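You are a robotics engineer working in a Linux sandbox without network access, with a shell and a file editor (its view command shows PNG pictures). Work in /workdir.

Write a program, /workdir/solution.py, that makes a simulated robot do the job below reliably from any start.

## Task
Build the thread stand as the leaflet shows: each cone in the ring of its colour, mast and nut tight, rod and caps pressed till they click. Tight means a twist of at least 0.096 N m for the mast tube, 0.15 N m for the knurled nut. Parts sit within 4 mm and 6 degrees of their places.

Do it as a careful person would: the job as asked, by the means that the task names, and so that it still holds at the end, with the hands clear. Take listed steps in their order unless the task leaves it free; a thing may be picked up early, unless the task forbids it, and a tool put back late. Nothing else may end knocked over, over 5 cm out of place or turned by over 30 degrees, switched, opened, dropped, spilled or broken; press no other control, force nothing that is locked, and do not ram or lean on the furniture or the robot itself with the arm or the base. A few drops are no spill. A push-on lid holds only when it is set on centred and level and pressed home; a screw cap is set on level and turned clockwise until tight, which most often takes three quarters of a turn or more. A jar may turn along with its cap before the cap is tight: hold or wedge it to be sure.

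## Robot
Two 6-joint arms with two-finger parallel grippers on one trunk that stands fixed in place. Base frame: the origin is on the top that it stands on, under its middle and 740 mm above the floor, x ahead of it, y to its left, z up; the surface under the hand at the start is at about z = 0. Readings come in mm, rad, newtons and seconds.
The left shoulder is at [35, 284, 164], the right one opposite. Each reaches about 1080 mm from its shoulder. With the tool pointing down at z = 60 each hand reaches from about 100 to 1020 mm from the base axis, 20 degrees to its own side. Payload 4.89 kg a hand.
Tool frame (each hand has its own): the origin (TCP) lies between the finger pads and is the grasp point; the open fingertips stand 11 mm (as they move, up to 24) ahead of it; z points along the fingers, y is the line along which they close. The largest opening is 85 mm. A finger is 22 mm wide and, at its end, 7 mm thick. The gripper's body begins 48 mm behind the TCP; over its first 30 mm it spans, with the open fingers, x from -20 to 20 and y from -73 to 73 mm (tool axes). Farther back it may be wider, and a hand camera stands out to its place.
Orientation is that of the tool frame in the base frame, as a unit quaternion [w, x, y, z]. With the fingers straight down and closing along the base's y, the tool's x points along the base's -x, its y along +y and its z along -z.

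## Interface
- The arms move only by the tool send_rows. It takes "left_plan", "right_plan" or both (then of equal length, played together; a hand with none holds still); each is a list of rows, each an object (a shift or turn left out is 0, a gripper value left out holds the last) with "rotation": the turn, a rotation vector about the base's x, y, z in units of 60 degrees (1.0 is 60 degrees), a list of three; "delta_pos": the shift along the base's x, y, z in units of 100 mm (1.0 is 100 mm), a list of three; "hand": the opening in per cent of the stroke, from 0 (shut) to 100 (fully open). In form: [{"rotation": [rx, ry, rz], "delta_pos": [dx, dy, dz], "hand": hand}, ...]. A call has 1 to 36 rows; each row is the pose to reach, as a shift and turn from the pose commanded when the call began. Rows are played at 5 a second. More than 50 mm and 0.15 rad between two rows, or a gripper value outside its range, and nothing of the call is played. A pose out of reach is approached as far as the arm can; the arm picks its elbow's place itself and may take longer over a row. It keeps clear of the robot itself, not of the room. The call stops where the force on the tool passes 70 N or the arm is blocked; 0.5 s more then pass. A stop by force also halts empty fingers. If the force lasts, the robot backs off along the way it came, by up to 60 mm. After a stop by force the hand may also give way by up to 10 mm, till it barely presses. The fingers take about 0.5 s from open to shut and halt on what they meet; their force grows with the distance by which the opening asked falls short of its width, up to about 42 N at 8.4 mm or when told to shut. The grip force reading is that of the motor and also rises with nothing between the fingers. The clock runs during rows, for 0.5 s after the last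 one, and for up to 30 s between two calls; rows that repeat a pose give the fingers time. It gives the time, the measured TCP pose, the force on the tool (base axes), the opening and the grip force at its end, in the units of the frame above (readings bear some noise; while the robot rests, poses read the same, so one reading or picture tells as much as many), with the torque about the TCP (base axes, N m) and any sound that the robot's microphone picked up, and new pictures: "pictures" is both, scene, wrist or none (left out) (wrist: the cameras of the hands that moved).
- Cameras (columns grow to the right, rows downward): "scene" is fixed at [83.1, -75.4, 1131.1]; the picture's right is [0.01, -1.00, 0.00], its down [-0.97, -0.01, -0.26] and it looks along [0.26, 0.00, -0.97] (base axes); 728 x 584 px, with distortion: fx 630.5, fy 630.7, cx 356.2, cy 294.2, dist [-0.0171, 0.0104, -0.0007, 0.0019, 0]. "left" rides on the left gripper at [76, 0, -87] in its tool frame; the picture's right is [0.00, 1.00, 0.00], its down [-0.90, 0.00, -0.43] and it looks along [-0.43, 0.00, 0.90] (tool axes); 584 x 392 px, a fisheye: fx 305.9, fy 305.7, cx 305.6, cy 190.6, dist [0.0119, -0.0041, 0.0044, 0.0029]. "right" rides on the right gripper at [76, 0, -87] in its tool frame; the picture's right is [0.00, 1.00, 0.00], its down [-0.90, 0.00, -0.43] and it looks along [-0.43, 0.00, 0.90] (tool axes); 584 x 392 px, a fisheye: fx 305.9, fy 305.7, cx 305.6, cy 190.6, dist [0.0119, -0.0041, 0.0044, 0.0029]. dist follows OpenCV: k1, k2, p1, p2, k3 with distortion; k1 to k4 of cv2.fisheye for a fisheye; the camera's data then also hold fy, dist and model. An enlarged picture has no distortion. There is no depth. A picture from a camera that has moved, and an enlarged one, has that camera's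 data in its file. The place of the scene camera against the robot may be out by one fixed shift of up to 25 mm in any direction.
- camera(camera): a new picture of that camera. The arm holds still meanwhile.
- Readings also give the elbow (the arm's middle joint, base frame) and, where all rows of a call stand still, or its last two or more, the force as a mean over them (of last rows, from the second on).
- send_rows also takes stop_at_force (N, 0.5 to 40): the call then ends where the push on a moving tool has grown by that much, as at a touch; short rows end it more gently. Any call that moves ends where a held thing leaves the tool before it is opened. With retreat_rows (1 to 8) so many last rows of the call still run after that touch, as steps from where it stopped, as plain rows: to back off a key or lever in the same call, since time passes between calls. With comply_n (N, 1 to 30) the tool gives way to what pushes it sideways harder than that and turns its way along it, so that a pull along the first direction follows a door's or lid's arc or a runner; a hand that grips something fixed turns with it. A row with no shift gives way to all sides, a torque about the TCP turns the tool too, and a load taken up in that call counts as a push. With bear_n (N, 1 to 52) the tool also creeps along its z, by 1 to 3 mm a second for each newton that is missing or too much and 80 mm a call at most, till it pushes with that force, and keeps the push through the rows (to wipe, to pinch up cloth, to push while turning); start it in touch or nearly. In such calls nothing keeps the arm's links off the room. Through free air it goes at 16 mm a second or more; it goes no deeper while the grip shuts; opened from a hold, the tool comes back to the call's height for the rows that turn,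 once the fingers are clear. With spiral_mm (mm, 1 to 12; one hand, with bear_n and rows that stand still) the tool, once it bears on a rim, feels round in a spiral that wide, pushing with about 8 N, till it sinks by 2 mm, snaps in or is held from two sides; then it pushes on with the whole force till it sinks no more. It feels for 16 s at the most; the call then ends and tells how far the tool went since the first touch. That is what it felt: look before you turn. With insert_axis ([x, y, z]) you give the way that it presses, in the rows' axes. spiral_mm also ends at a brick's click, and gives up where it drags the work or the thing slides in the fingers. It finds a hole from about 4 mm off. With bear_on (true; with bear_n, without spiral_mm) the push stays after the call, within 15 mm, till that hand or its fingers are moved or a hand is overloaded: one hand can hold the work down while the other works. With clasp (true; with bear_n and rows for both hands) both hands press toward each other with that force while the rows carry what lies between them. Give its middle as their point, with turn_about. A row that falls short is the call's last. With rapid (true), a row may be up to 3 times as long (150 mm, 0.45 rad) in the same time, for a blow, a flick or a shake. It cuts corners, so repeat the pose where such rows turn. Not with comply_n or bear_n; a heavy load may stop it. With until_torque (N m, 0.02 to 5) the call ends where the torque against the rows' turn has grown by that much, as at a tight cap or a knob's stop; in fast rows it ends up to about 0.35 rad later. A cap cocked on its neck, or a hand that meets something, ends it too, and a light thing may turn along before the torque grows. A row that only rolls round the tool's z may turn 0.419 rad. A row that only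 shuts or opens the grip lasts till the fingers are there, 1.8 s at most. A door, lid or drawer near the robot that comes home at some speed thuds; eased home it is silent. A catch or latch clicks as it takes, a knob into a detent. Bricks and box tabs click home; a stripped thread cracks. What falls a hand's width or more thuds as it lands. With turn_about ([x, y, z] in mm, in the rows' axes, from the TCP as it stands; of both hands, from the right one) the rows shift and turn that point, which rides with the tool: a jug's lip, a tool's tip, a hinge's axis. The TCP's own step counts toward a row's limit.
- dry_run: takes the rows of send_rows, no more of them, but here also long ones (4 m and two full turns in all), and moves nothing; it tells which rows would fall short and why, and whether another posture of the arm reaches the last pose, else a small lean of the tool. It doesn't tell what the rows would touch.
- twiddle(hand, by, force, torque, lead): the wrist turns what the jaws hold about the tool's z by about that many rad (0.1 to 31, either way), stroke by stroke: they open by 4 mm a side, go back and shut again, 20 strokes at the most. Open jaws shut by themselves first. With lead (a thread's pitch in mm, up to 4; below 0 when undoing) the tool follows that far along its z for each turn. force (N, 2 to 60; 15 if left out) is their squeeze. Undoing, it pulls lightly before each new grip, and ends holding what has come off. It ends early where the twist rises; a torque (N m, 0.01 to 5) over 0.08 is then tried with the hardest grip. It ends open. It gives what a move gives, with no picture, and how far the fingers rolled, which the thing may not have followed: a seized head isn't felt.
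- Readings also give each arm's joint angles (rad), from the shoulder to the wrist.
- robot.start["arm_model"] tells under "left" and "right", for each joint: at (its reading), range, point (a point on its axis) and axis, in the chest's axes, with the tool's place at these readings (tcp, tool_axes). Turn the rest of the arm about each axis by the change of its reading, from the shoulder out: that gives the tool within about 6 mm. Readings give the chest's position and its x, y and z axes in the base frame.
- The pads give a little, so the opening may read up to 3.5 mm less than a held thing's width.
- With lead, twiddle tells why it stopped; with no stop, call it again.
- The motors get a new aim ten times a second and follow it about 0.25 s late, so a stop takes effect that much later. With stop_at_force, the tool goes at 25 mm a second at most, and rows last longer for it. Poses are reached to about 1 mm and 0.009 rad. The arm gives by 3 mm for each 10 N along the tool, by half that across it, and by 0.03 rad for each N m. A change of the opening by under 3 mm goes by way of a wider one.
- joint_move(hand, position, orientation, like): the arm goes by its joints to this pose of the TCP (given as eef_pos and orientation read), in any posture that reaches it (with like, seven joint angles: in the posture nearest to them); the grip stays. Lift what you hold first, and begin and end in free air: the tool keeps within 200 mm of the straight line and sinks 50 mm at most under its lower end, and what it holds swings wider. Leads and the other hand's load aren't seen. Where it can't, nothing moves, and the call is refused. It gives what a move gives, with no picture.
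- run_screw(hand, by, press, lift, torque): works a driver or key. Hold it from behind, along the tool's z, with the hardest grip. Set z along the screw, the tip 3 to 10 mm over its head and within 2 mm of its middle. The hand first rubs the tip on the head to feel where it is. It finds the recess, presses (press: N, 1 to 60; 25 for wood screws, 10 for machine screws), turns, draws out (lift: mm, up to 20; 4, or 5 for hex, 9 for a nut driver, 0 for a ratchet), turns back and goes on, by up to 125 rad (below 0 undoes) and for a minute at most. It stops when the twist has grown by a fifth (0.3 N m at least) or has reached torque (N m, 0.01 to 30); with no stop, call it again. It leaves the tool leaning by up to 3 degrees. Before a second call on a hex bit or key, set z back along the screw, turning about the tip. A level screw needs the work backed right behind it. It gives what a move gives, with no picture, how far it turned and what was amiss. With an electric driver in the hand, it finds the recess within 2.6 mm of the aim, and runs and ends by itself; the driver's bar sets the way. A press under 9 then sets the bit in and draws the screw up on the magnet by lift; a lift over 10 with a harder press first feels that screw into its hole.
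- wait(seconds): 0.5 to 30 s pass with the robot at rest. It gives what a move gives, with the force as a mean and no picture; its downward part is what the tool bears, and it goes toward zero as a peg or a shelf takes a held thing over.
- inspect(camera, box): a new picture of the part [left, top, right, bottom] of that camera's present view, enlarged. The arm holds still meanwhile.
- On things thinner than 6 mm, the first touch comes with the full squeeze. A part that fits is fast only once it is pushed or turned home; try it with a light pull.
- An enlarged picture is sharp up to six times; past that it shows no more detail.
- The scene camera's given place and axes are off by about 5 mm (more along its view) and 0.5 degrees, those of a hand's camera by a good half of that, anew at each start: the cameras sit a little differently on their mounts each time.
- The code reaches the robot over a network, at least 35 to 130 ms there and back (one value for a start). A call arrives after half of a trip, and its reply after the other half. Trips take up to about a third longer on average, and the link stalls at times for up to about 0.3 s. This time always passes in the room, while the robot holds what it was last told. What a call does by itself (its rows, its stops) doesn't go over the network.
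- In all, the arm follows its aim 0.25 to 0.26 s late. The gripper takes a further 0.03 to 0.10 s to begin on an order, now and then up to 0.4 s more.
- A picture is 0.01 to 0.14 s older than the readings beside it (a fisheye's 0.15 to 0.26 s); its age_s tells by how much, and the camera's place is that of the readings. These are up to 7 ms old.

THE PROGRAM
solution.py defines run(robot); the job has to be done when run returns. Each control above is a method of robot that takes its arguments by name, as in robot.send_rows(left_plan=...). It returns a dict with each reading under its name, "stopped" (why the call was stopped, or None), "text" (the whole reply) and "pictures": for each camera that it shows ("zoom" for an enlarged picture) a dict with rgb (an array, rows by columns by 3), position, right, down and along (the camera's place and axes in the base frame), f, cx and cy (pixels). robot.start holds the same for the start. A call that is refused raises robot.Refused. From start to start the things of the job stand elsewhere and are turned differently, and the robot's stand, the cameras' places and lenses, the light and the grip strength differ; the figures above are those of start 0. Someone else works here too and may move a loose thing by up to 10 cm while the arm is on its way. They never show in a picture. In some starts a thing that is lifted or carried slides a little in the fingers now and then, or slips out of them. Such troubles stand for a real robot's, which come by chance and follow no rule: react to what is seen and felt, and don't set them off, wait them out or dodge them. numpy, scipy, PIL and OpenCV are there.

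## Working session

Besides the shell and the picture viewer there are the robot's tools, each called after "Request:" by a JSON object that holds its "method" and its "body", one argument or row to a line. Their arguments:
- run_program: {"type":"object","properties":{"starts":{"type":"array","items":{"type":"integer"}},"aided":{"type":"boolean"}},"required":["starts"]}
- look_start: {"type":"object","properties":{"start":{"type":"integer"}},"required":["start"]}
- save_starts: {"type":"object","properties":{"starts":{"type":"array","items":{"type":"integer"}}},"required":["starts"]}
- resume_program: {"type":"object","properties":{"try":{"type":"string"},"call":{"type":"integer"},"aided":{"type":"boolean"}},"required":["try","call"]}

Start 0 reads:
time: 0.0
left_eef_pos: [564.1, 192.0, 337.8]
left_orientation: [0.0, 0.0, 1.0, 0.0]
left_ft_force: [0.6, 0.2, -0.3]
left_moment: [0.02, 0.01, 0.0]
left_grip_width: 85.1
left_grip_force: 0.1
left_joint angles: [0.18, 0.105, 0.0, 1.482, 1.588, 1.571, 0.18]
left_elbow: [102.8, 406.0, 585.9]
right_eef_pos: [607.8, -357.2, 275.0]
right_orientation: [0.0, 0.0, 1.0, 0.0]
right_ft_force: [0.2, 0.4, -0.1]
right_moment: [-0.05, -0.01, 0.0]
right_grip_width: 85.1
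right_grip_force: 0.1
right_joint angles: [-0.133, 0.115, 0.0, 1.634, 1.749, 1.571, -0.133]
right_elbow: [109.8, -418.3, 585.4]
chest position: [-0.1, 0.0, 163.9]
chest axes: [[1.0, 0.0, 0.0], [0.0, 1.0, 0.0], [0.0, 0.0, 1.0]]
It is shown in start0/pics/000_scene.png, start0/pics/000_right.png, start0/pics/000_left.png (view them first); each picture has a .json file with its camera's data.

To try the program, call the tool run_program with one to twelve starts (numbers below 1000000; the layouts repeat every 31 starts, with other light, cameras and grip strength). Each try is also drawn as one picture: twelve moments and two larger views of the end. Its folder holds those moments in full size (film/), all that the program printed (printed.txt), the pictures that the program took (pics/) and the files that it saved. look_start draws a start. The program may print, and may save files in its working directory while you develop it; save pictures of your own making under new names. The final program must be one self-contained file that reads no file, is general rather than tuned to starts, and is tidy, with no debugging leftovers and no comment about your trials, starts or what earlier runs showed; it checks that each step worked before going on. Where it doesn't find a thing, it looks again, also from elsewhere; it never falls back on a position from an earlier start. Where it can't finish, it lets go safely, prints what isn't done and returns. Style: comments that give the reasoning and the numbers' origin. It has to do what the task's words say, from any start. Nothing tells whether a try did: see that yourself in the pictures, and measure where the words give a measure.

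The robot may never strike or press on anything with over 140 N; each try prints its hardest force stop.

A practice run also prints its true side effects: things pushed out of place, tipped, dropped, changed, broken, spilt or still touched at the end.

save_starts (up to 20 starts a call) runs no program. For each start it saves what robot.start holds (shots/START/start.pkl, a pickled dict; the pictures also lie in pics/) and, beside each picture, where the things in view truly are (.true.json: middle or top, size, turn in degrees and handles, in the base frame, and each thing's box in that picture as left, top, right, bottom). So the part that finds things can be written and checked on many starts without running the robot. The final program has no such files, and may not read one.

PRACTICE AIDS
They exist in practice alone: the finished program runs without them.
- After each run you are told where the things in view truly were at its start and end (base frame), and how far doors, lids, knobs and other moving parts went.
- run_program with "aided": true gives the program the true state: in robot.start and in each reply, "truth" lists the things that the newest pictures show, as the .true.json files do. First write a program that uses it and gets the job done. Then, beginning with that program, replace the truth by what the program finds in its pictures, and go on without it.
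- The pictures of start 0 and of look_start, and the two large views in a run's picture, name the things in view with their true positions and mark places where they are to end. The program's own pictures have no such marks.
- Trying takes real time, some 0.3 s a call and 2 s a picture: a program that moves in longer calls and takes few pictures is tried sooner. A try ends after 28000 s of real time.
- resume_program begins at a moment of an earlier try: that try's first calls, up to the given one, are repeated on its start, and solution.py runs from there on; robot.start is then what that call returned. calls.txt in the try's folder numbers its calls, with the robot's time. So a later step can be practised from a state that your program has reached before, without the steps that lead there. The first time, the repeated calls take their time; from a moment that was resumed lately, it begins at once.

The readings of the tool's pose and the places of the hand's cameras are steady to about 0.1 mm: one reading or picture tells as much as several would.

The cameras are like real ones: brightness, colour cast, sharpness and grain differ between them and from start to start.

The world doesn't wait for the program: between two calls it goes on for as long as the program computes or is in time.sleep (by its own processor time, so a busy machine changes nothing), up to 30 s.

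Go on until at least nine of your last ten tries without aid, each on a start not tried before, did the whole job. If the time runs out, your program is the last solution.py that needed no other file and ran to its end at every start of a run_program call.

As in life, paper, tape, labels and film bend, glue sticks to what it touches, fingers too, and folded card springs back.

```bash
cd /workdir; ls -laR . | head -50; cat start0/pics/*.json; nproc; free -g; python3 -c "import cv2, scipy, numpy; print(cv2.__version__, scipy.__version__, numpy.__version__)"
```

```text
.:
total 16
drwxr-xr-x  4 agent agent 4096 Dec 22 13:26 .
drwxr-xr-x 22 root  root  4096 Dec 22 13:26 ..
drwxr-xr-x  2 agent agent 4096 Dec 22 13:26 pics
drwxr-xr-x  3 agent agent 4096 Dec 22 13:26 start0

./pics:
total 8
drwxr-xr-x 2 agent agent 4096 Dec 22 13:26 .
drwxr-xr-x 4 agent agent 4096 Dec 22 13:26 ..

./start0:
total 12
drwxr-xr-x 3 agent agent 4096 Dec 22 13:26 .
drwxr-xr-x 4 agent agent 4096 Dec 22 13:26 ..
drwxr-xr-x 2 agent agent 4096 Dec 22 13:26 pics

./start0/pics:
total 1148
drwxr-xr-x 2 agent agent   4096 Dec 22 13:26 .
drwxr-xr-x 3 agent agent   4096 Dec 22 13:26 ..
-rw-r--r-- 1 agent agent    268 Jan  1  1970 000_left.json
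-rw-r--r-- 1 agent agent 308822 Jan  1  1970 000_left.png
-rw-r--r-- 1 agent agent    266 Jan  1  1970 000_right.json
-rw-r--r-- 1 agent agent 280274 Jan  1  1970 000_right.png
-rw-r--r-- 1 agent agent    273 Jan  1  1970 000_scene.json
-rw-r--r-- 1 agent agent 560447 Jan  1  1970 000_scene.png
{"position": [487.8, 191.8, 425.0], "right": [-0.0022, 1.0, 0.0008], "down": [0.9023, 0.0016, 0.4311], "along": [0.4311, 0.0016, -0.9023], "f": 305.9, "cx": 305.6, "cy": 190.6, "fy": 305.7, "dist": [0.0119, -0.0041, 0.0044, 0.0029], "model": "fisheye", "age_s": 0.196}{"position": [532.0, -358.2, 362.7], "right": [-0.0017, 1.0, 0.0012], "down": [0.9024, 0.001, 0.431], "along": [0.431, 0.0018, -0.9024], "f": 305.9, "cx": 305.6, "cy": 190.6, "fy": 305.7, "dist": [0.0119, -0.0041, 0.0044, 0.0029], "model": "fisheye", "age_s": 0.213}{"position": [83.1, -75.4, 1131.1], "right": [0.0135, -0.9999, 0.0], "down": [-0.9656, -0.013, -0.2595], "along": [0.2595, 0.0035, -0.9657], "f": 630.5, "cx": 356.2, "cy": 294.2, "fy": 630.7, "dist": [-0.0171, 0.0104, -0.0007, 0.0019, 0], "model": "radial", "age_s": 0.089}2
               total        used        free      shared  buff/cache   available
Mem:               3           0           3           0           0           3
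Swap:              0           0           0
4.12.0 1.16.1 2.3.5
```

View /workdir/start0/pics/000_scene.png

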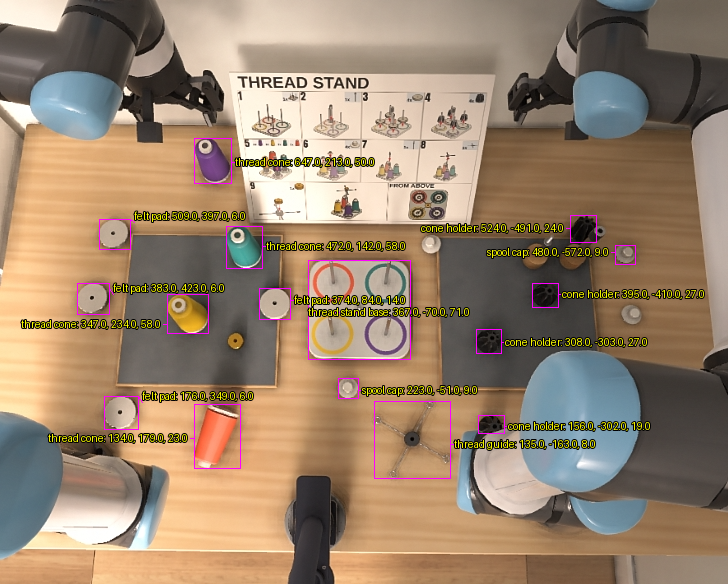

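View /workdir/start0/pics/000_right.png

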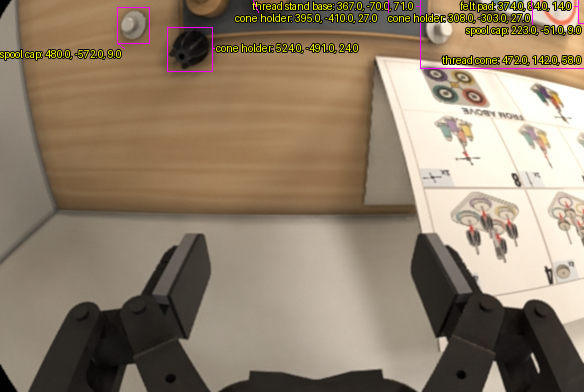

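View /workdir/start0/pics/000_left.png

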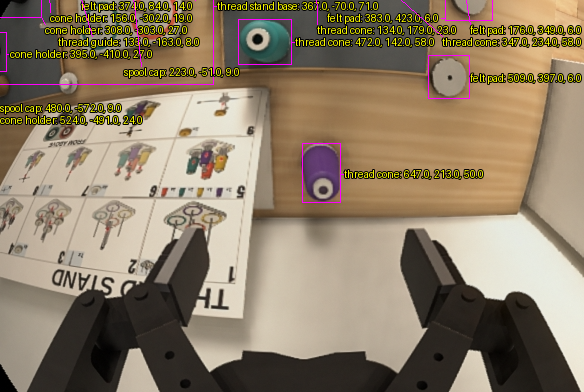

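Request:
{"method": "save_starts", "body": {
  "starts": [0,1,2,3,4,5,6,7,8,9,10,11,12,13,14,15,16,17,18,19]
}}

```text
shots/0: start.pkl, pics/000_scene.true.json, pics/000_right.true.json, pics/000_left.true.json
shots/1: start.pkl, pics/000_scene.true.json, pics/000_right.true.json, pics/000_left.true.json
shots/2: start.pkl, pics/000_scene.true.json, pics/000_right.true.json, pics/000_left.true.json
shots/3: start.pkl, pics/000_scene.true.json, pics/000_right.true.json, pics/000_left.true.json
shots/4: start.pkl, pics/000_scene.true.json, pics/000_right.true.json, pics/000_left.true.json
shots/5: start.pkl, pics/000_scene.true.json, pics/000_right.true.json, pics/000_left.true.json
shots/6: start.pkl, pics/000_scene.true.json, pics/000_right.true.json, pics/000_left.true.json
shots/7: start.pkl, pics/000_scene.true.json, pics/000_right.true.json, pics/000_left.true.json
shots/8: start.pkl, pics/000_scene.true.json, pics/000_right.true.json, pics/000_left.true.json
shots/9: start.pkl, pics/000_scene.true.json, pics/000_right.true.json, pics/000_left.true.json
shots/10: start.pkl, pics/000_scene.true.json, pics/000_right.true.json, pics/000_left.true.json
shots/11: start.pkl, pics/000_scene.true.json, pics/000_right.true.json, pics/000_left.true.json
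shots/12: start.pkl, pics/000_scene.true.json, pics/000_right.true.json, pics/000_left.true.json
shots/13: start.pkl, pics/000_scene.true.json, pics/000_right.true.json, pics/000_left.true.json
shots/14: start.pkl, pics/000_scene.true.json, pics/000_right.true.json, pics/000_left.true.json
shots/15: start.pkl, pics/000_scene.true.json, pics/000_right.true.json, pics/000_left.true.json
shots/16: start.pkl, pics/000_scene.true.json, pics/000_right.true.json, pics/000_left.true.json
shots/17: start.pkl, pics/000_scene.true.json, pics/000_right.true.json, pics/000_left.true.json
shots/18: start.pkl, pics/000_scene.true.json, pics/000_right.true.json, pics/000_left.true.json
shots/19: start.pkl, pics/000_scene.true.json, pics/000_right.true.json, pics/000_left.true.json
```

```bash
cd /workdir; ls -R shots/0; ls pics | head; cat shots/0/pics/*scene*.true.json; python3 -c "
import pickle
d=pickle.load(open('shots/0/start.pkl','rb'))
for k,v in d.items():
    if k!='pictures': print(k, v)
    else:
        for c,p in v.items(): print(c,{a:(b if a!='rgb' else b.shape) for a,b in p.items()})
"
```

```text
shots/0:
pics
start.pkl

shots/0/pics:
000_left.json
000_left.png
000_left.true.json
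000_right.json
000_right.png
000_right.true.json
000_scene.json
000_scene.png
000_scene.true.json
{"time_s": 0.0, "things": [{"name": "thread stand base", "centre": [367.0, -70.0, 71.0], "size": [184.0, 184.0, 142.0], "yaw": -90.0, "tilt": 0, "foot_top_z": [0.0, 142.0], "box": [308, 260, 410, 359]}, {"name": "felt pad", "centre": [509.0, 397.0, 6.0], "size": [56.0, 53.0, 12.0], "yaw": 0.0, "tilt": 0, "foot_top_z": [0.0, 12.0], "box": [99, 219, 130, 249]}, {"name": "cone holder", "centre": [524.0, -491.0, 24.0], "size": [42.0, 42.0, 38.0], "yaw": -10.0, "tilt": 17, "foot_top_z": [-1.0, 49.0], "box": [570, 215, 596, 242]}, {"name": "thread cone", "centre": [134.0, 179.0, 23.0], "size": [56.0, 53.0, 100.0], "yaw": 58.0, "tilt": 94, "foot_top_z": [-15.0, 62.0], "box": [194, 404, 240, 468]}, {"name": "felt pad", "centre": [374.0, 84.0, 14.0], "size": [56.0, 53.0, 12.0], "yaw": -16.0, "tilt": 0, "foot_top_z": [8.0, 20.0], "box": [259, 288, 290, 319]}, {"name": "cone holder", "centre": [156.0, -302.0, 19.0], "size": [42.0, 42.0, 38.0], "yaw": 66.0, "tilt": 0, "foot_top_z": [0.0, 38.0], "box": [478, 415, 504, 433]}, {"name": "thread cone", "centre": [472.0, 142.0, 58.0], "size": [56.0, 53.0, 100.0], "yaw": 77.0, "tilt": 0, "foot_top_z": [8.0, 108.0], "box": [226, 226, 262, 268]}, {"name": "felt pad", "centre": [383.0, 423.0, 6.0], "size": [56.0, 53.0, 12.0], "yaw": -98.0, "tilt": 0, "foot_top_z": [0.0, 12.0], "box": [77, 283, 109, 314]}, {"name": "cone holder", "centre": [395.0, -410.0, 27.0], "size": [42.0, 42.0, 38.0], "yaw": -31.0, "tilt": 0, "foot_top_z": [8.0, 46.0], "box": [532, 283, 558, 307]}, {"name": "thread cone", "centre": [347.0, 234.0, 58.0], "size": [56.0, 53.0, 100.0], "yaw": 60.0, "tilt": 0, "foot_top_z": [8.0, 108.0], "box": [167, 294, 208, 333]}, {"name": "felt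 pad", "centre": [176.0, 349.0, 6.0], "size": [56.0, 53.0, 12.0], "yaw": -121.0, "tilt": 0, "foot_top_z": [0.0, 12.0], "box": [104, 396, 138, 429]}, {"name": "cone holder", "centre": [308.0, -303.0, 27.0], "size": [42.0, 42.0, 38.0], "yaw": 83.0, "tilt": 0, "foot_top_z": [8.0, 46.0], "box": [476, 329, 501, 353]}, {"name": "thread cone", "centre": [647.0, 213.0, 50.0], "size": [56.0, 53.0, 100.0], "yaw": 88.0, "tilt": 0, "foot_top_z": [0.0, 100.0], "box": [194, 138, 231, 183]}, {"name": "thread guide", "centre": [135.0, -163.0, 8.0], "size": [113.0, 113.0, 16.0], "yaw": -74.0, "tilt": 0, "foot_top_z": [0.0, 16.0], "box": [374, 401, 450, 478]}, {"name": "spool cap", "centre": [223.0, -51.0, 9.0], "size": [36.0, 36.0, 18.0], "yaw": -23.0, "tilt": 0, "foot_top_z": [0.0, 19.0], "box": [338, 378, 358, 398]}, {"name": "spool cap", "centre": [480.0, -572.0, 9.0], "size": [36.0, 36.0, 18.0], "yaw": 60.0, "tilt": 0, "foot_top_z": [0.0, 19.0], "box": [615, 245, 635, 264]}]}stopped None
text time: 0.0
left_eef_pos: [564.1, 192.0, 337.8]
left_orientation: [0.0, 0.0, 1.0, 0.0]
left_ft_force: [0.6, 0.2, -0.3]
left_moment: [0.02, 0.01, 0.0]
left_grip_width: 85.1
left_grip_force: 0.1
left_joint angles: [0.18, 0.105, 0.0, 1.482, 1.588, 1.571, 0.18]
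left_elbow: [102.8, 406.0, 585.9]
right_eef_pos: [607.8, -357.2, 275.0]
right_orientation: [0.0, 0.0, 1.0, 0.0]
right_ft_force: [0.2, 0.4, -0.1]
right_moment: [-0.05, -0.01, 0.0]
right_grip_width: 85.1
right_grip_force: 0.1
right_joint angles: [-0.133, 0.115, 0.0, 1.634, 1.749, 1.571, -0.133]
right_elbow: [109.8, -418.3, 585.4]
chest position: [-0.1, 0.0, 163.9]
chest axes: [[1.0, 0.0, 0.0], [0.0, 1.0, 0.0], [0.0, 0.0, 1.0]]
time 0.0
left_eef_pos [564.1, 192.0, 337.8]
left_orientation [0.0, 0.0, 1.0, 0.0]
left_ft_force [0.6, 0.2, -0.3]
left_moment [0.02, 0.01, 0.0]
left_grip_width 85.1
left_grip_force 0.1
left_joint angles [0.18, 0.105, 0.0, 1.482, 1.588, 1.571, 0.18]
left_elbow [102.8, 406.0, 585.9]
right_eef_pos [607.8, -357.2, 275.0]
right_orientation [0.0, 0.0, 1.0, 0.0]
right_ft_force [0.2, 0.4, -0.1]
right_moment [-0.05, -0.01, 0.0]
right_grip_width 85.1
right_grip_force 0.1
right_joint angles [-0.133, 0.115, 0.0, 1.634, 1.749, 1.571, -0.133]
right_elbow [109.8, -418.3, 585.4]
chest position [-0.1, 0.0, 163.9]
chest axes [[1.0, 0.0, 0.0], [0.0, 1.0, 0.0], [0.0, 0.0, 1.0]]
scene {'position': array([  83.1,  -75.4, 1131.1]), 'right': array([ 0.0135, -0.9999,  0.    ]), 'down': array([-0.9656, -0.013 , -0.2595]), 'along': array([ 0.2595,  0.0035, -0.9657]), 'f': 630.5, 'cx': 356.2, 'cy': 294.2, 'fy': 630.7, 'dist': array([-0.0171,  0.0104, -0.0007,  0.0019,  0.    ]), 'model': 'radial', 'age_s': 0.089, 'rgb': (584, 728, 3)}
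right {'position': array([ 532. , -358.2,  362.7]), 'right': array([-0.0017,  1.    ,  0.0012]), 'down': array([0.9024, 0.001 , 0.431 ]), 'along': array([ 0.431 ,  0.0018, -0.9024]), 'f': 305.9, 'cx': 305.6, 'cy': 190.6, 'fy': 305.7, 'dist': array([ 0.0119, -0.0041,  0.0044,  0.0029]), 'model': 'fisheye', 'age_s': 0.213, 'rgb': (392, 584, 3)}
left {'position': array([487.8, 191.8, 425. ]), 'right': array([-2.2e-03,  1.0e+00,  8.0e-04]), 'down': array([0.9023, 0.0016, 0.4311]), 'along': array([ 0.4311,  0.0016, -0.9023]), 'f': 305.9, 'cx': 305.6, 'cy': 190.6, 'fy': 305.7, 'dist': array([ 0.0119, -0.0041,  0.0044,  0.0029]), 'model': 'fisheye', 'age_s': 0.196, 'rgb': (392, 584, 3)}
arm_model {'left': {'at': [0.18029, 0.10524, 0.0, 1.48266, 1.58842, 1.57045, 0.18047], 'range': [[-2.96706, 2.96706], [-1.65806, 1.95477], [0.0, 0.0], [0.03491, 2.86234], [-1.15192, 4.76475], [-2.96706, 2.96706], [-3.05433, 3.05433]], 'point': [[60.0, 420.0, 0.0], [35.3, 284.2, 0.0], [35.3, 284.2, 0.0], [102.7, 405.1, 422.7], [488.3, 334.9, 416.0], [465.5, 209.9, 416.0], [563.9, 192.0, 316.0]], 'axis': [[0.0, 0.0, -1.0], [0.1792, 0.9838, 0.0], [0.0, 0.0, 0.0], [0.1792, 0.9838, 0.0], [-0.1792, -0.9838, 0.0], [0.9838, -0.1792, 0.0004], [-0.0004, 0.0004, 1.0]], 'slides': [False, False, False, False, False, False, False], 'tcp': [564.0, 191.9, 174.0], 'tool_axes': [[-1.0, -0.0002, -0.0004], [-0.0002, 1.0, -0.0004], [0.0004, -0.0004, -1.0]]}, 'right': {'at': [-0.13177, 0.11502, 0.0, 1.63328, 1.74847, 1.5708, -0.13177], 'range': [[-2.96706, 2.96706], [-1.65806, 1.95477], [0.0, 0.0], [0.03491, 2.86234], [-1.15192, 4.76475], [-2.96706, 2.96706], [-3.05433, 3.05433]], 'point': [[60.0, -420.0, 0.0], [78.1, -283.2, 0.0], [78.1, -283.2, 0.0], [109.3, -419.5, 422.2], [491.8, -470.2, 353.0], [508.5, -344.3, 353.0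], [607.6, -357.4, 253.1]], 'axis': [[0.0, 0.0, 1.0], [0.1314, 0.9913, 0.0], [0.0, 0.0, 0.0], [0.1314, 0.9913, 0.0], [-0.1314, -0.9913, 0.0], [-0.9913, 0.1314, -0.0002], [0.0002, 0.0, -1.0]], 'slides': [False, False, False, False, False, False, False], 'tcp': [607.6, -357.4, 111.0], 'tool_axes': [[-1.0, 0.0, -0.0002], [0.0, 1.0, 0.0], [0.0002, 0.0, -1.0]]}}
```

Request:
{"method": "save_starts", "body": {
  "starts": [20,21,22,23,24,25,26,27,28,29,30]
}}

```text
shots/20: start.pkl, pics/000_scene.true.json, pics/000_right.true.json, pics/000_left.true.json
shots/21: start.pkl, pics/000_scene.true.json, pics/000_right.true.json, pics/000_left.true.json
shots/22: start.pkl, pics/000_scene.true.json, pics/000_right.true.json, pics/000_left.true.json
shots/23: start.pkl, pics/000_scene.true.json, pics/000_right.true.json, pics/000_left.true.json
shots/24: start.pkl, pics/000_scene.true.json, pics/000_right.true.json, pics/000_left.true.json
shots/25: start.pkl, pics/000_scene.true.json, pics/000_right.true.json, pics/000_left.true.json
shots/26: start.pkl, pics/000_scene.true.json, pics/000_right.true.json, pics/000_left.true.json
shots/27: start.pkl, pics/000_scene.true.json, pics/000_right.true.json, pics/000_left.true.json
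shots/28: start.pkl, pics/000_scene.true.json, pics/000_right.true.json, pics/000_left.true.json
shots/29: start.pkl, pics/000_scene.true.json, pics/000_right.true.json, pics/000_left.true.json
shots/30: start.pkl, pics/000_scene.true.json, pics/000_right.true.json, pics/000_left.true.json
```

```bash
cd /workdir; mkdir -p dev v; cat > dev/mont.py <<'E'
import sys,cv2,numpy as np
def mont(files,out,cols=2,scale=1.0,label=True):
    ims=[]
    for f in files:
        im=cv2.imread(f) if isinstance(f,str) else f
        if scale!=1: im=cv2.resize(im,None,fx=scale,fy=scale,interpolation=cv2.INTER_AREA if scale<1 else cv2.INTER_CUBIC)
        im=im.copy()
        if label and isinstance(f,str): cv2.putText(im,f[-32:],(3,12),0,0.45,(0,0,255),1)
        ims.append(im)
    h=max(i.shape[0] for i in ims);w=max(i.shape[1] for i in ims)
    rows=(len(ims)+cols-1)//cols
    M=np.zeros((rows*h,cols*w,3),np.uint8)
    for k,i in enumerate(ims):
        M[k//cols*h:k//cols*h+i.shape[0],k%cols*w:k%cols*w+i.shape[1]]=i
    cv2.imwrite(out,M)
if __name__=='__main__':
    mont(sys.argv[4:],sys.argv[1],int(sys.argv[2]),float(sys.argv[3]))
E
python3 dev/mont.py v/a.png 2 1 shots/{0,1,2,3}/pics/000_scene.png; python3 dev/mont.py v/b.png 2 1 shots/{4,5,6,7}/pics/000_scene.png
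cat > solution.py <<'E'
import json
def run(robot):
    print(robot.start.get('truth'))
    print([a for a in dir(robot) if not a.startswith('_')])
    for box in ([228,70,364,170],[360,70,496,170],[228,125,364,225],[360,125,496,225]):
        r=robot.inspect(camera='scene',box=box)
        print(r['text']); print({k:(v if k!='rgb' else v.shape) for k,v in r['pictures']['zoom'].items()})
    for (x0,x1,y0,y1) in [(233,303,88,142),(297,365,88,142),(358,428,88,142),(420,492,88,142),(240,305,136,184),(300,364,136,184),(358,422,136,184),(415,485,136,184),(246,308,178,224),(300,392,178,224),(385,478,178,224)]:
        r=robot.inspect(camera='scene',box=[x0,y0,x1,y1])
    for box in ([295,250,425,370],[510,200,650,320],[360,385,480,485],[160,280,300,390],[170,390,280,480]):
        r=robot.inspect(camera='scene',box=box)
        print(r.get('truth'))
E
```

```text
(no output)
```

Request:
{"method": "run_program", "body": {
  "starts": [0],
  "aided": true
}}

```text
start 0: the program ran to its end; ended at 1 s after 20 calls; force stops 0; side effects: none; picture: runs/003_start0/film.png
truly, at the start (base frame, mm): thread stand base middle [367.0, -70.0, 71.0], turned -90.0 degrees; felt pad middle [509.0, 397.0, 6.0], turned 0.0 degrees; cone holder middle [524.0, -491.0, 24.0], turned -10.0 degrees; thread cone middle [134.0, 179.0, 23.0], turned 58.0 degrees; felt pad middle [374.0, 84.0, 14.0], turned -16.0 degrees; cone holder middle [156.0, -302.0, 19.0], turned 66.0 degrees; thread cone middle [472.0, 142.0, 58.0], turned 77.0 degrees; felt pad middle [383.0, 423.0, 6.0], turned -98.0 degrees; cone holder middle [395.0, -410.0, 27.0], turned -31.0 degrees; thread cone middle [347.0, 234.0, 58.0], turned 60.0 degrees; felt pad middle [176.0, 349.0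, 6.0], turned -121.0 degrees; cone holder middle [308.0, -303.0, 27.0], turned 83.0 degrees; thread cone middle [647.0, 213.0, 50.0], turned 88.0 degrees; thread guide middle [135.0, -163.0, 8.0], turned -74.0 degrees; spool cap middle [223.0, -51.0, 9.0], turned -23.0 degrees; spool cap middle [480.0, -572.0, 9.0], turned 60.0 degrees
truly, at the end (base frame, mm): thread stand base middle [367.0, -70.0, 71.0], turned -90.0 degrees; felt pad middle [509.0, 397.0, 6.0], turned 0.0 degrees; cone holder middle [524.0, -491.0, 24.0], turned -10.0 degrees; thread cone middle [134.0, 179.0, 23.0], turned 58.0 degrees; felt pad middle [374.0, 84.0, 14.0], turned -16.0 degrees; cone holder middle [156.0, -302.0, 19.0], turned 66.0 degrees; thread cone middle [472.0, 142.0, 58.0], turned 77.0 degrees; felt pad middle [383.0, 423.0, 6.0], turned -98.0 degrees; cone holder middle [395.0, -410.0, 27.0], turned -31.0 degrees; thread cone middle [347.0, 234.0, 58.0], turned 60.0 degrees; felt pad middle [176.0, 349.0, 6.0], turned -121.0 degrees; cone holder middle [308.0, -303.0, 27.0], turned 83.0 degrees; thread cone middle [647.0, 213.0, 50.0], turned 88.0 degrees; thread guide middle [135.0, -163.0, 8.0], turned -74.0 degrees; spool cap middle [223.0, -51.0, 9.0], turned -23.0 degrees; spool cap middle [480.0, -572.0, 9.0], turned 60.0 degrees
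'tilt': 0, 'foot_top_z': [0.0, 16.0]}, {'name': 'spool cap', 'centre': [223.0, -51.0, 9.0], 'size': [36.0, 36.0, 18.0], 'yaw': -23.0, 'tilt': 0, 'foot_top_z': [0.0, 19.0]}, {'name': 'spool cap', 'centre': [480.0, -572.0, 9.0], 'size': [36.0, 36.0, 18.0], 'yaw': 60.0, 'tilt': 0, 'foot_top_z': [0.0, 19.0]}]
[{'name': 'thread stand base', 'centre': [367.0, -70.0, 71.0], 'size': [184.0, 184.0, 142.0], 'yaw': -90.0, 'tilt': 0, 'foot_top_z': [0.0, 142.0]}, {'name': 'felt pad', 'centre': [509.0, 397.0, 6.0], 'size': [56.0, 53.0, 12.0], 'yaw': 0.0, 'tilt': 0, 'foot_top_z': [0.0, 12.0]}, {'name': 'cone holder', 'centre': [524.0, -491.0, 24.0], 'size': [42.0, 42.0, 38.0], 'yaw': -10.0, 'tilt': 17, 'foot_top_z': [-1.0, 49.0]}, {'name': 'thread cone', 'centre': [134.0, 179.0, 23.0], 'size': [56.0, 53.0, 100.0], 'yaw': 58.0, 'tilt': 94, 'foot_top_z': [-15.0, 62.0]}, {'name': 'felt pad', 'centre': [374.0, 84.0, 14.0], 'size': [56.0, 53.0, 12.0], 'yaw': -16.0, 'tilt': 0, 'foot_top_z': [8.0, 20.0]}, {'name': 'cone holder', 'centre': [156.0, -302.0, 19.0], 'size': [42.0, 42.0, 38.0], 'yaw': 66.0, 'tilt': 0, 'foot_top_z': [0.0, 38.0]}, {'name': 'thread cone', 'centre': [472.0, 142.0, 58.0], 'size': [56.0, 53.0, 100.0], 'yaw': 77.0, 'tilt': 0, 'foot_top_z': [8.0, 108.0]}, {'name': 'felt pad', 'centre': [383.0, 423.0, 6.0], 'size': [56.0, 53.0, 12.0], 'yaw': -98.0, 'tilt': 0, 'foot_top_z': [0.0, 12.0]}, {'name': 'cone holder', 'centre': [395.0, -410.0, 27.0], 'size': [42.0, 42.0, 38.0], 'yaw': -31.0, 'tilt': 0, 'foot_top_z': [8.0, 46.0]}, {'name': 'thread cone', 'centre': [347.0, 234.0, 58.0], 'size': [56.0, 53.0, 100.0], 'yaw': 60.0, 'tilt': 0, 'foot_top_z': [8.0, 108.0]}, {'name': 'felt pad', 'centre': [176.0, 349.0, 6.0], 'size': [56.0, 53.0, 12.0], 'yaw': -121.0, 'tilt': 0, 'foot_top_z':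 [0.0, 12.0]}, {'name': 'cone holder', 'centre': [308.0, -303.0, 27.0], 'size': [42.0, 42.0, 38.0], 'yaw': 83.0, 'tilt': 0, 'foot_top_z': [8.0, 46.0]}, {'name': 'thread cone', 'centre': [647.0, 213.0, 50.0], 'size': [56.0, 53.0, 100.0], 'yaw': 88.0, 'tilt': 0, 'foot_top_z': [0.0, 100.0]}, {'name': 'thread guide', 'centre': [135.0, -163.0, 8.0], 'size': [113.0, 113.0, 16.0], 'yaw': -74.0, 'tilt': 0, 'foot_top_z': [0.0, 16.0]}, {'name': 'spool cap', 'centre': [223.0, -51.0, 9.0], 'size': [36.0, 36.0, 18.0], 'yaw': -23.0, 'tilt': 0, 'foot_top_z': [0.0, 19.0]}, {'name': 'spool cap', 'centre': [480.0, -572.0, 9.0], 'size': [36.0, 36.0, 18.0], 'yaw': 60.0, 'tilt': 0, 'foot_top_z': [0.0, 19.0]}]
```

View /workdir/v/a.png

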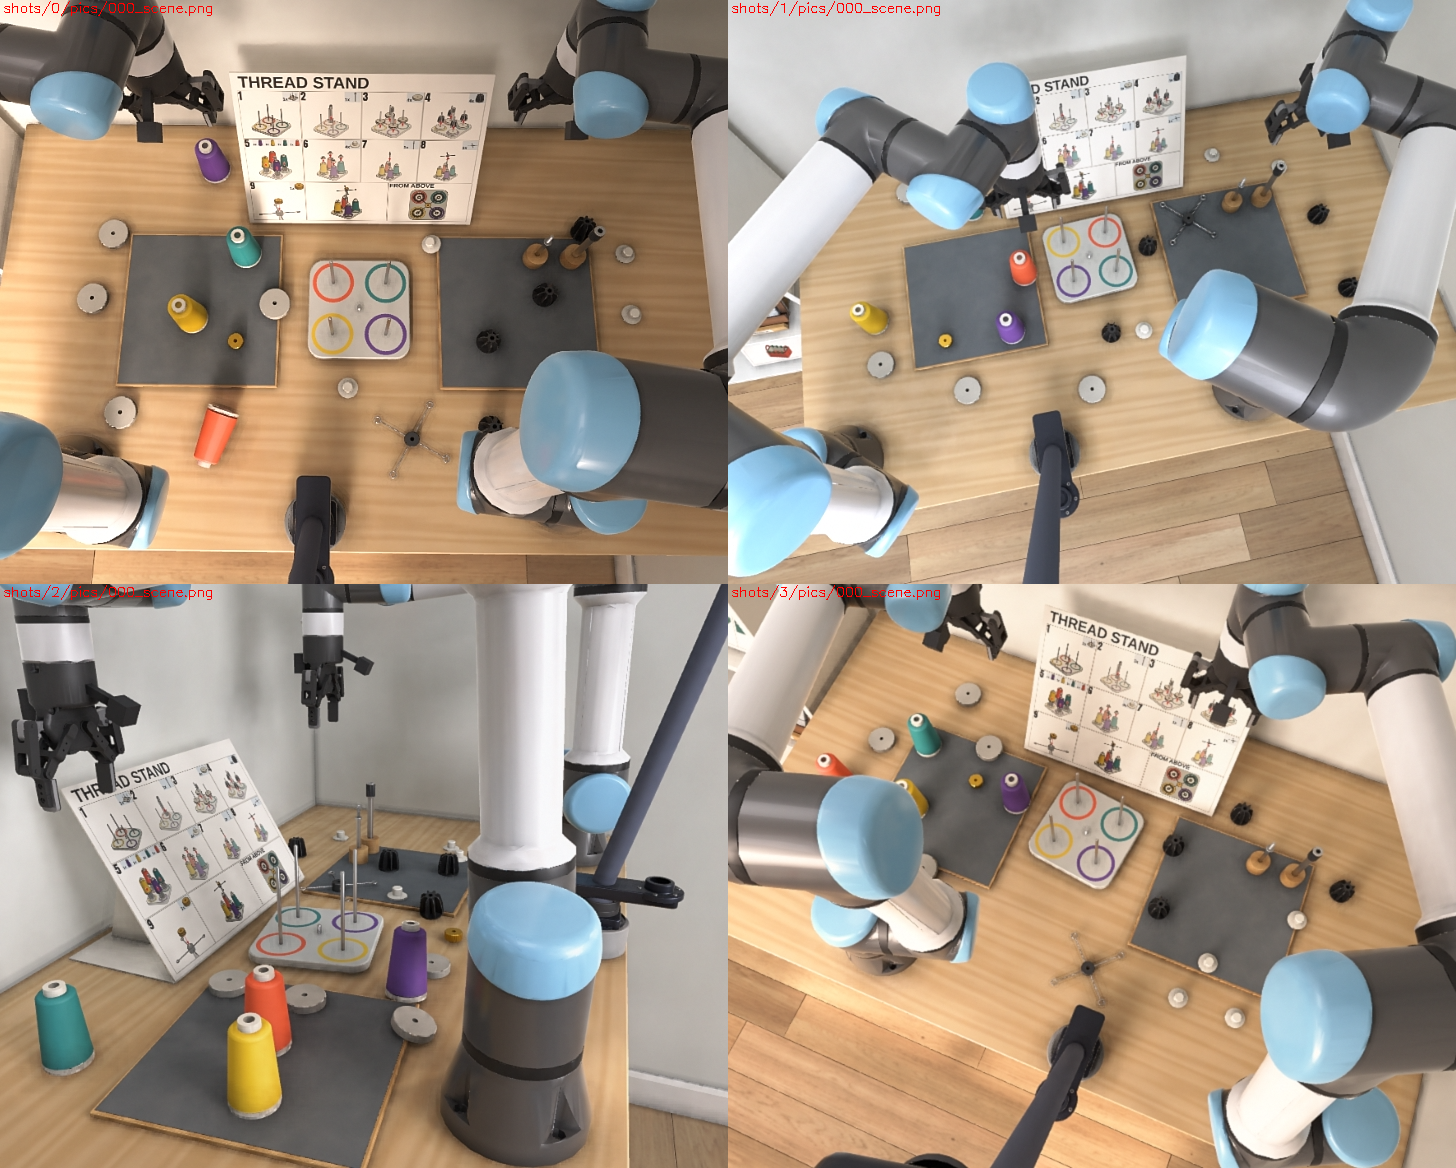

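```bash
cd /workdir; ls runs/003_start0 runs/003_start0/pics; head -c 6000 runs/003_start0/printed.txt | tail -c 3500; cat runs/003_start0/calls.txt | head -5; python3 -c "
import cv2,glob
for f in sorted(glob.glob('runs/003_start0/pics/*.png')): print(f,cv2.imread(f).shape)"
```

```text
runs/003_start0:
calls.txt
film
film.png
pics
printed.txt
solution.py

runs/003_start0/pics:
000_left.json
000_left.png
000_right.json
000_right.png
000_scene.json
000_scene.png
001_zoom.json
001_zoom.png
002_zoom.json
002_zoom.png
003_zoom.json
003_zoom.png
004_zoom.json
004_zoom.png
005_zoom.json
005_zoom.png
006_zoom.json
006_zoom.png
007_zoom.json
007_zoom.png
008_zoom.json
008_zoom.png
009_zoom.json
009_zoom.png
010_zoom.json
010_zoom.png
011_zoom.json
011_zoom.png
012_zoom.json
012_zoom.png
013_zoom.json
013_zoom.png
014_zoom.json
014_zoom.png
015_zoom.json
015_zoom.png
016_zoom.json
016_zoom.png
017_zoom.json
017_zoom.png
018_zoom.json
018_zoom.png
019_zoom.json
019_zoom.png
020_zoom.json
020_zoom.png
': (581, 728, 3)}
5.35 times; it has an f, cx and cy of its own
{'position': array([  83.1,  -75.4, 1131.1]), 'right': array([ 0.0135, -0.9999,  0.    ]), 'down': array([-0.9656, -0.013 , -0.2595]), 'along': array([ 0.2595,  0.0035, -0.9657]), 'f': 3370.8, 'cx': -19.5, 'cy': 1222.2, 'age_s': 0.119, 'rgb': (581, 728, 3)}
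5.34 times; it has an f, cx and cy of its own
{'position': array([  83.1,  -75.4, 1131.1]), 'right': array([ 0.0135, -0.9999,  0.    ]), 'down': array([-0.9656, -0.013 , -0.2595]), 'along': array([ 0.2595,  0.0035, -0.9657]), 'f': 3364.8, 'cx': 686.2, 'cy': 927.2, 'age_s': 0.098, 'rgb': (581, 728, 3)}
5.35 times; it has an f, cx and cy of its own
{'position': array([  83.1,  -75.4, 1131.1]), 'right': array([ 0.0135, -0.9999,  0.    ]), 'down': array([-0.9656, -0.013 , -0.2595]), 'along': array([ 0.2595,  0.0035, -0.9657]), 'f': 3372.9, 'cx': -19.9, 'cy': 928.1, 'age_s': 0.112, 'rgb': (581, 728, 3)}
[{'name': 'thread stand base', 'centre': [367.0, -70.0, 71.0], 'size': [184.0, 184.0, 142.0], 'yaw': -90.0, 'tilt': 0, 'foot_top_z': [0.0, 142.0]}, {'name': 'felt pad', 'centre': [509.0, 397.0, 6.0], 'size': [56.0, 53.0, 12.0], 'yaw': 0.0, 'tilt': 0, 'foot_top_z': [0.0, 12.0]}, {'name': 'cone holder', 'centre': [524.0, -491.0, 24.0], 'size': [42.0, 42.0, 38.0], 'yaw': -10.0, 'tilt': 17, 'foot_top_z': [-1.0, 49.0]}, {'name': 'thread cone', 'centre': [134.0, 179.0, 23.0], 'size': [56.0, 53.0, 100.0], 'yaw': 58.0, 'tilt': 94, 'foot_top_z': [-15.0, 62.0]}, {'name': 'felt pad', 'centre': [374.0, 84.0, 14.0], 'size': [56.0, 53.0, 12.0], 'yaw': -16.0, 'tilt': 0, 'foot_top_z': [8.0, 20.0]}, {'name': 'cone holder', 'centre': [156.0, -302.0, 19.0], 'size': [42.0, 42.0, 38.0], 'yaw': 66.0, 'tilt': 0, 'foot_top_z': [0.0, 38.0]}, {'name': 'thread cone', 'centre': [472.0, 142.0, 58.0], 'size': [56.0, 53.0, 100.0], 'yaw': 77.0, 'tilt': 0, 'foot_top_z': [8.0, 108.0]}, {'name': 'felt pad', 'centre': [383.0, 423.0, 6.0], 'size': [56.0, 53.0, 12.0], 'yaw': -98.0, 'tilt': 0, 'foot_top_z': [0.0, 12.0]}, {'name': 'cone holder', 'centre': [395.0, -410.0, 27.0], 'size': [42.0, 42.0, 38.0], 'yaw': -31.0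, 'tilt': 0, 'foot_top_z': [8.0, 46.0]}, {'name': 'thread cone', 'centre': [347.0, 234.0, 58.0], 'size': [56.0, 53.0, 100.0], 'yaw': 60.0, 'tilt': 0, 'foot_top_z': [8.0, 108.0]}, {'name': 'felt pad', 'centre': [176.0, 349.0, 6.0], 'size': [56.0, 53.0, 12.0], 'yaw': -121.0, 'tilt': 0, 'foot_top_z': [0.0, 12.0]}, {'name': 'cone holder', 'centre': [308.0, -303.0, 27.0], 'size': [42.0, 42.0, 38.0], 'yaw': 83.0, 'tilt': 0, 'foot_top_z': [8.0, 46.0]}, {'name': 'thread cone', 'centre': [647.0, 213.0, 50.0], 'size': [56.0, 53.0, 100.0], 'yaw': 88.0, 'tilt': 0, 'foot_top_z': [0.0, 100.0]}, {'name': 'thread guide', 'centre': [135.0, -163.0, 8.0], 'size': [113.0, 113.0, 16.0], 'yaw': -74.0, 'tilt': 0, 'foot_top_z': [0.0, 16.0]}, {'name': 'spool cap', 'centre': [223.0, -51.0, 9.0], 'size': [36.0, 36.0, 18.0], 'yaw': -23.0, 'tilt': 0, 'foot_top_z': [0.0, 19.0]}, {'name': 'spool cap', 'centre': [480.0, -572.0, 9.0], 'size': [36.0, 36.0, 18.0], 'yaw': 60.0, 'tilt': 0, 'foot_top_z': [0.0, 19.0]}]
[{'name': 'thread stand base', 'centre': [367.0, -70.0, 71.0], 'size': [184.0, 184.0, 142.0], 'yaw': -90.0, 'tilt': 0, 'foot_top_z': [0.0, 142.0]}, {'name': 'felt pad', 'centre': [509.0, 397.0, 6.0], 'size': [56.0, 53.0, 12.0], 'yaw': 0.0, 'tilt': 0, 'foot_top_z': [0.0, 12.0]}, {'name': 'cone holder', 'centre': [524.0, -491.0, 24.0], 'size': [42.0, 42.0, 38.0], 'yaw': -10.0, '1 0.1 s inspect
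2 0.1 s inspect
3 0.2 s inspect
4 0.3 s inspect
5 0.4 s inspect
runs/003_start0/pics/000_left.png (392, 584, 3)
runs/003_start0/pics/000_right.png (392, 584, 3)
runs/003_start0/pics/000_scene.png (584, 728, 3)
runs/003_start0/pics/001_zoom.png (581, 728, 3)
runs/003_start0/pics/002_zoom.png (581, 728, 3)
runs/003_start0/pics/003_zoom.png (581, 728, 3)
runs/003_start0/pics/004_zoom.png (581, 728, 3)
runs/003_start0/pics/005_zoom.png (581, 728, 3)
runs/003_start0/pics/006_zoom.png (581, 728, 3)
runs/003_start0/pics/007_zoom.png (581, 728, 3)
runs/003_start0/pics/008_zoom.png (581, 728, 3)
runs/003_start0/pics/009_zoom.png (581, 728, 3)
runs/003_start0/pics/010_zoom.png (581, 728, 3)
runs/003_start0/pics/011_zoom.png (581, 728, 3)
runs/003_start0/pics/012_zoom.png (581, 728, 3)
runs/003_start0/pics/013_zoom.png (581, 728, 3)
runs/003_start0/pics/014_zoom.png (581, 728, 3)
runs/003_start0/pics/015_zoom.png (581, 728, 3)
runs/003_start0/pics/016_zoom.png (581, 728, 3)
runs/003_start0/pics/017_zoom.png (581, 728, 3)
runs/003_start0/pics/018_zoom.png (581, 728, 3)
runs/003_start0/pics/019_zoom.png (581, 728, 3)
runs/003_start0/pics/020_zoom.png (581, 728, 3)
```

View /workdir/runs/003_start0/film.png

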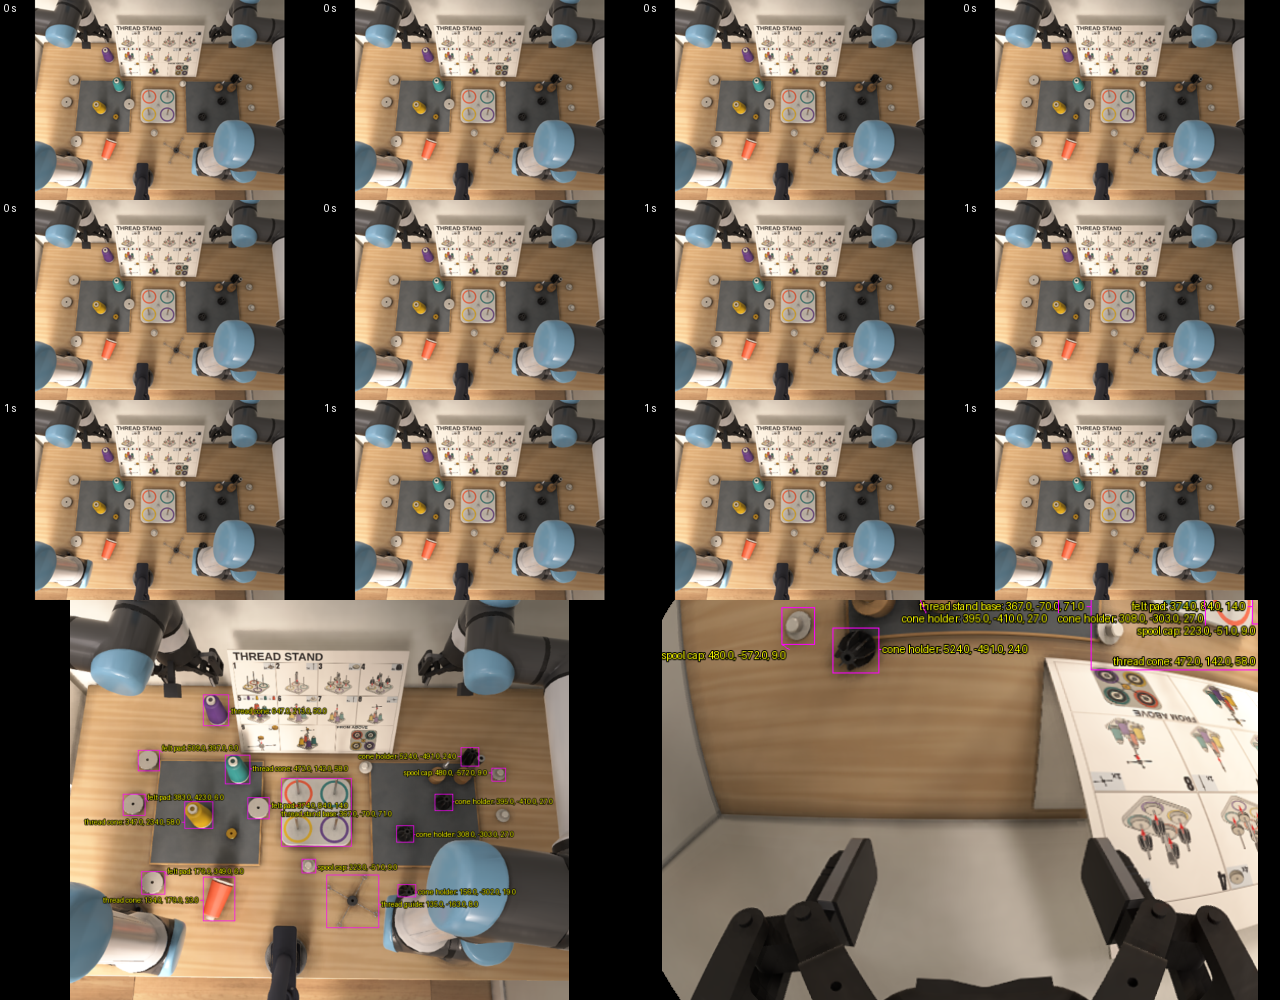

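```bash
cd /workdir; P=runs/003_start0/pics; python3 dev/mont.py v/a.png 2 1 $P/00{1,2,3,4}_zoom.png; python3 dev/mont.py v/b.png 3 0.7 $P/01{6,7,8,9}_zoom.png $P/020_zoom.png $P/014_zoom.png; head -c 3300 runs/003_start0/printed.txt | tail -c 900
```

```text
g': array([ 0.2595,  0.0035, -0.9657]), 'f': 3362.7, 'cx': 686.6, 'cy': 1221.0, 'age_s': 0.115, 'rgb': (581, 728, 3)}
5.35 times; it has an f, cx and cy of its own
{'position': array([  83.1,  -75.4, 1131.1]), 'right': array([ 0.0135, -0.9999,  0.    ]), 'down': array([-0.9656, -0.013 , -0.2595]), 'along': array([ 0.2595,  0.0035, -0.9657]), 'f': 3370.8, 'cx': -19.5, 'cy': 1222.2, 'age_s': 0.119, 'rgb': (581, 728, 3)}
5.34 times; it has an f, cx and cy of its own
{'position': array([  83.1,  -75.4, 1131.1]), 'right': array([ 0.0135, -0.9999,  0.    ]), 'down': array([-0.9656, -0.013 , -0.2595]), 'along': array([ 0.2595,  0.0035, -0.9657]), 'f': 3364.8, 'cx': 686.2, 'cy': 927.2, 'age_s': 0.098, 'rgb': (581, 728, 3)}
5.35 times; it has an f, cx and cy of its own
{'position': array([  83.1,  -75.4, 1131.1]), 'right': array([ 0.0135, -0.9999,  0.    ]), 'down': array([-0.9656, -0.013 , -0.25
```

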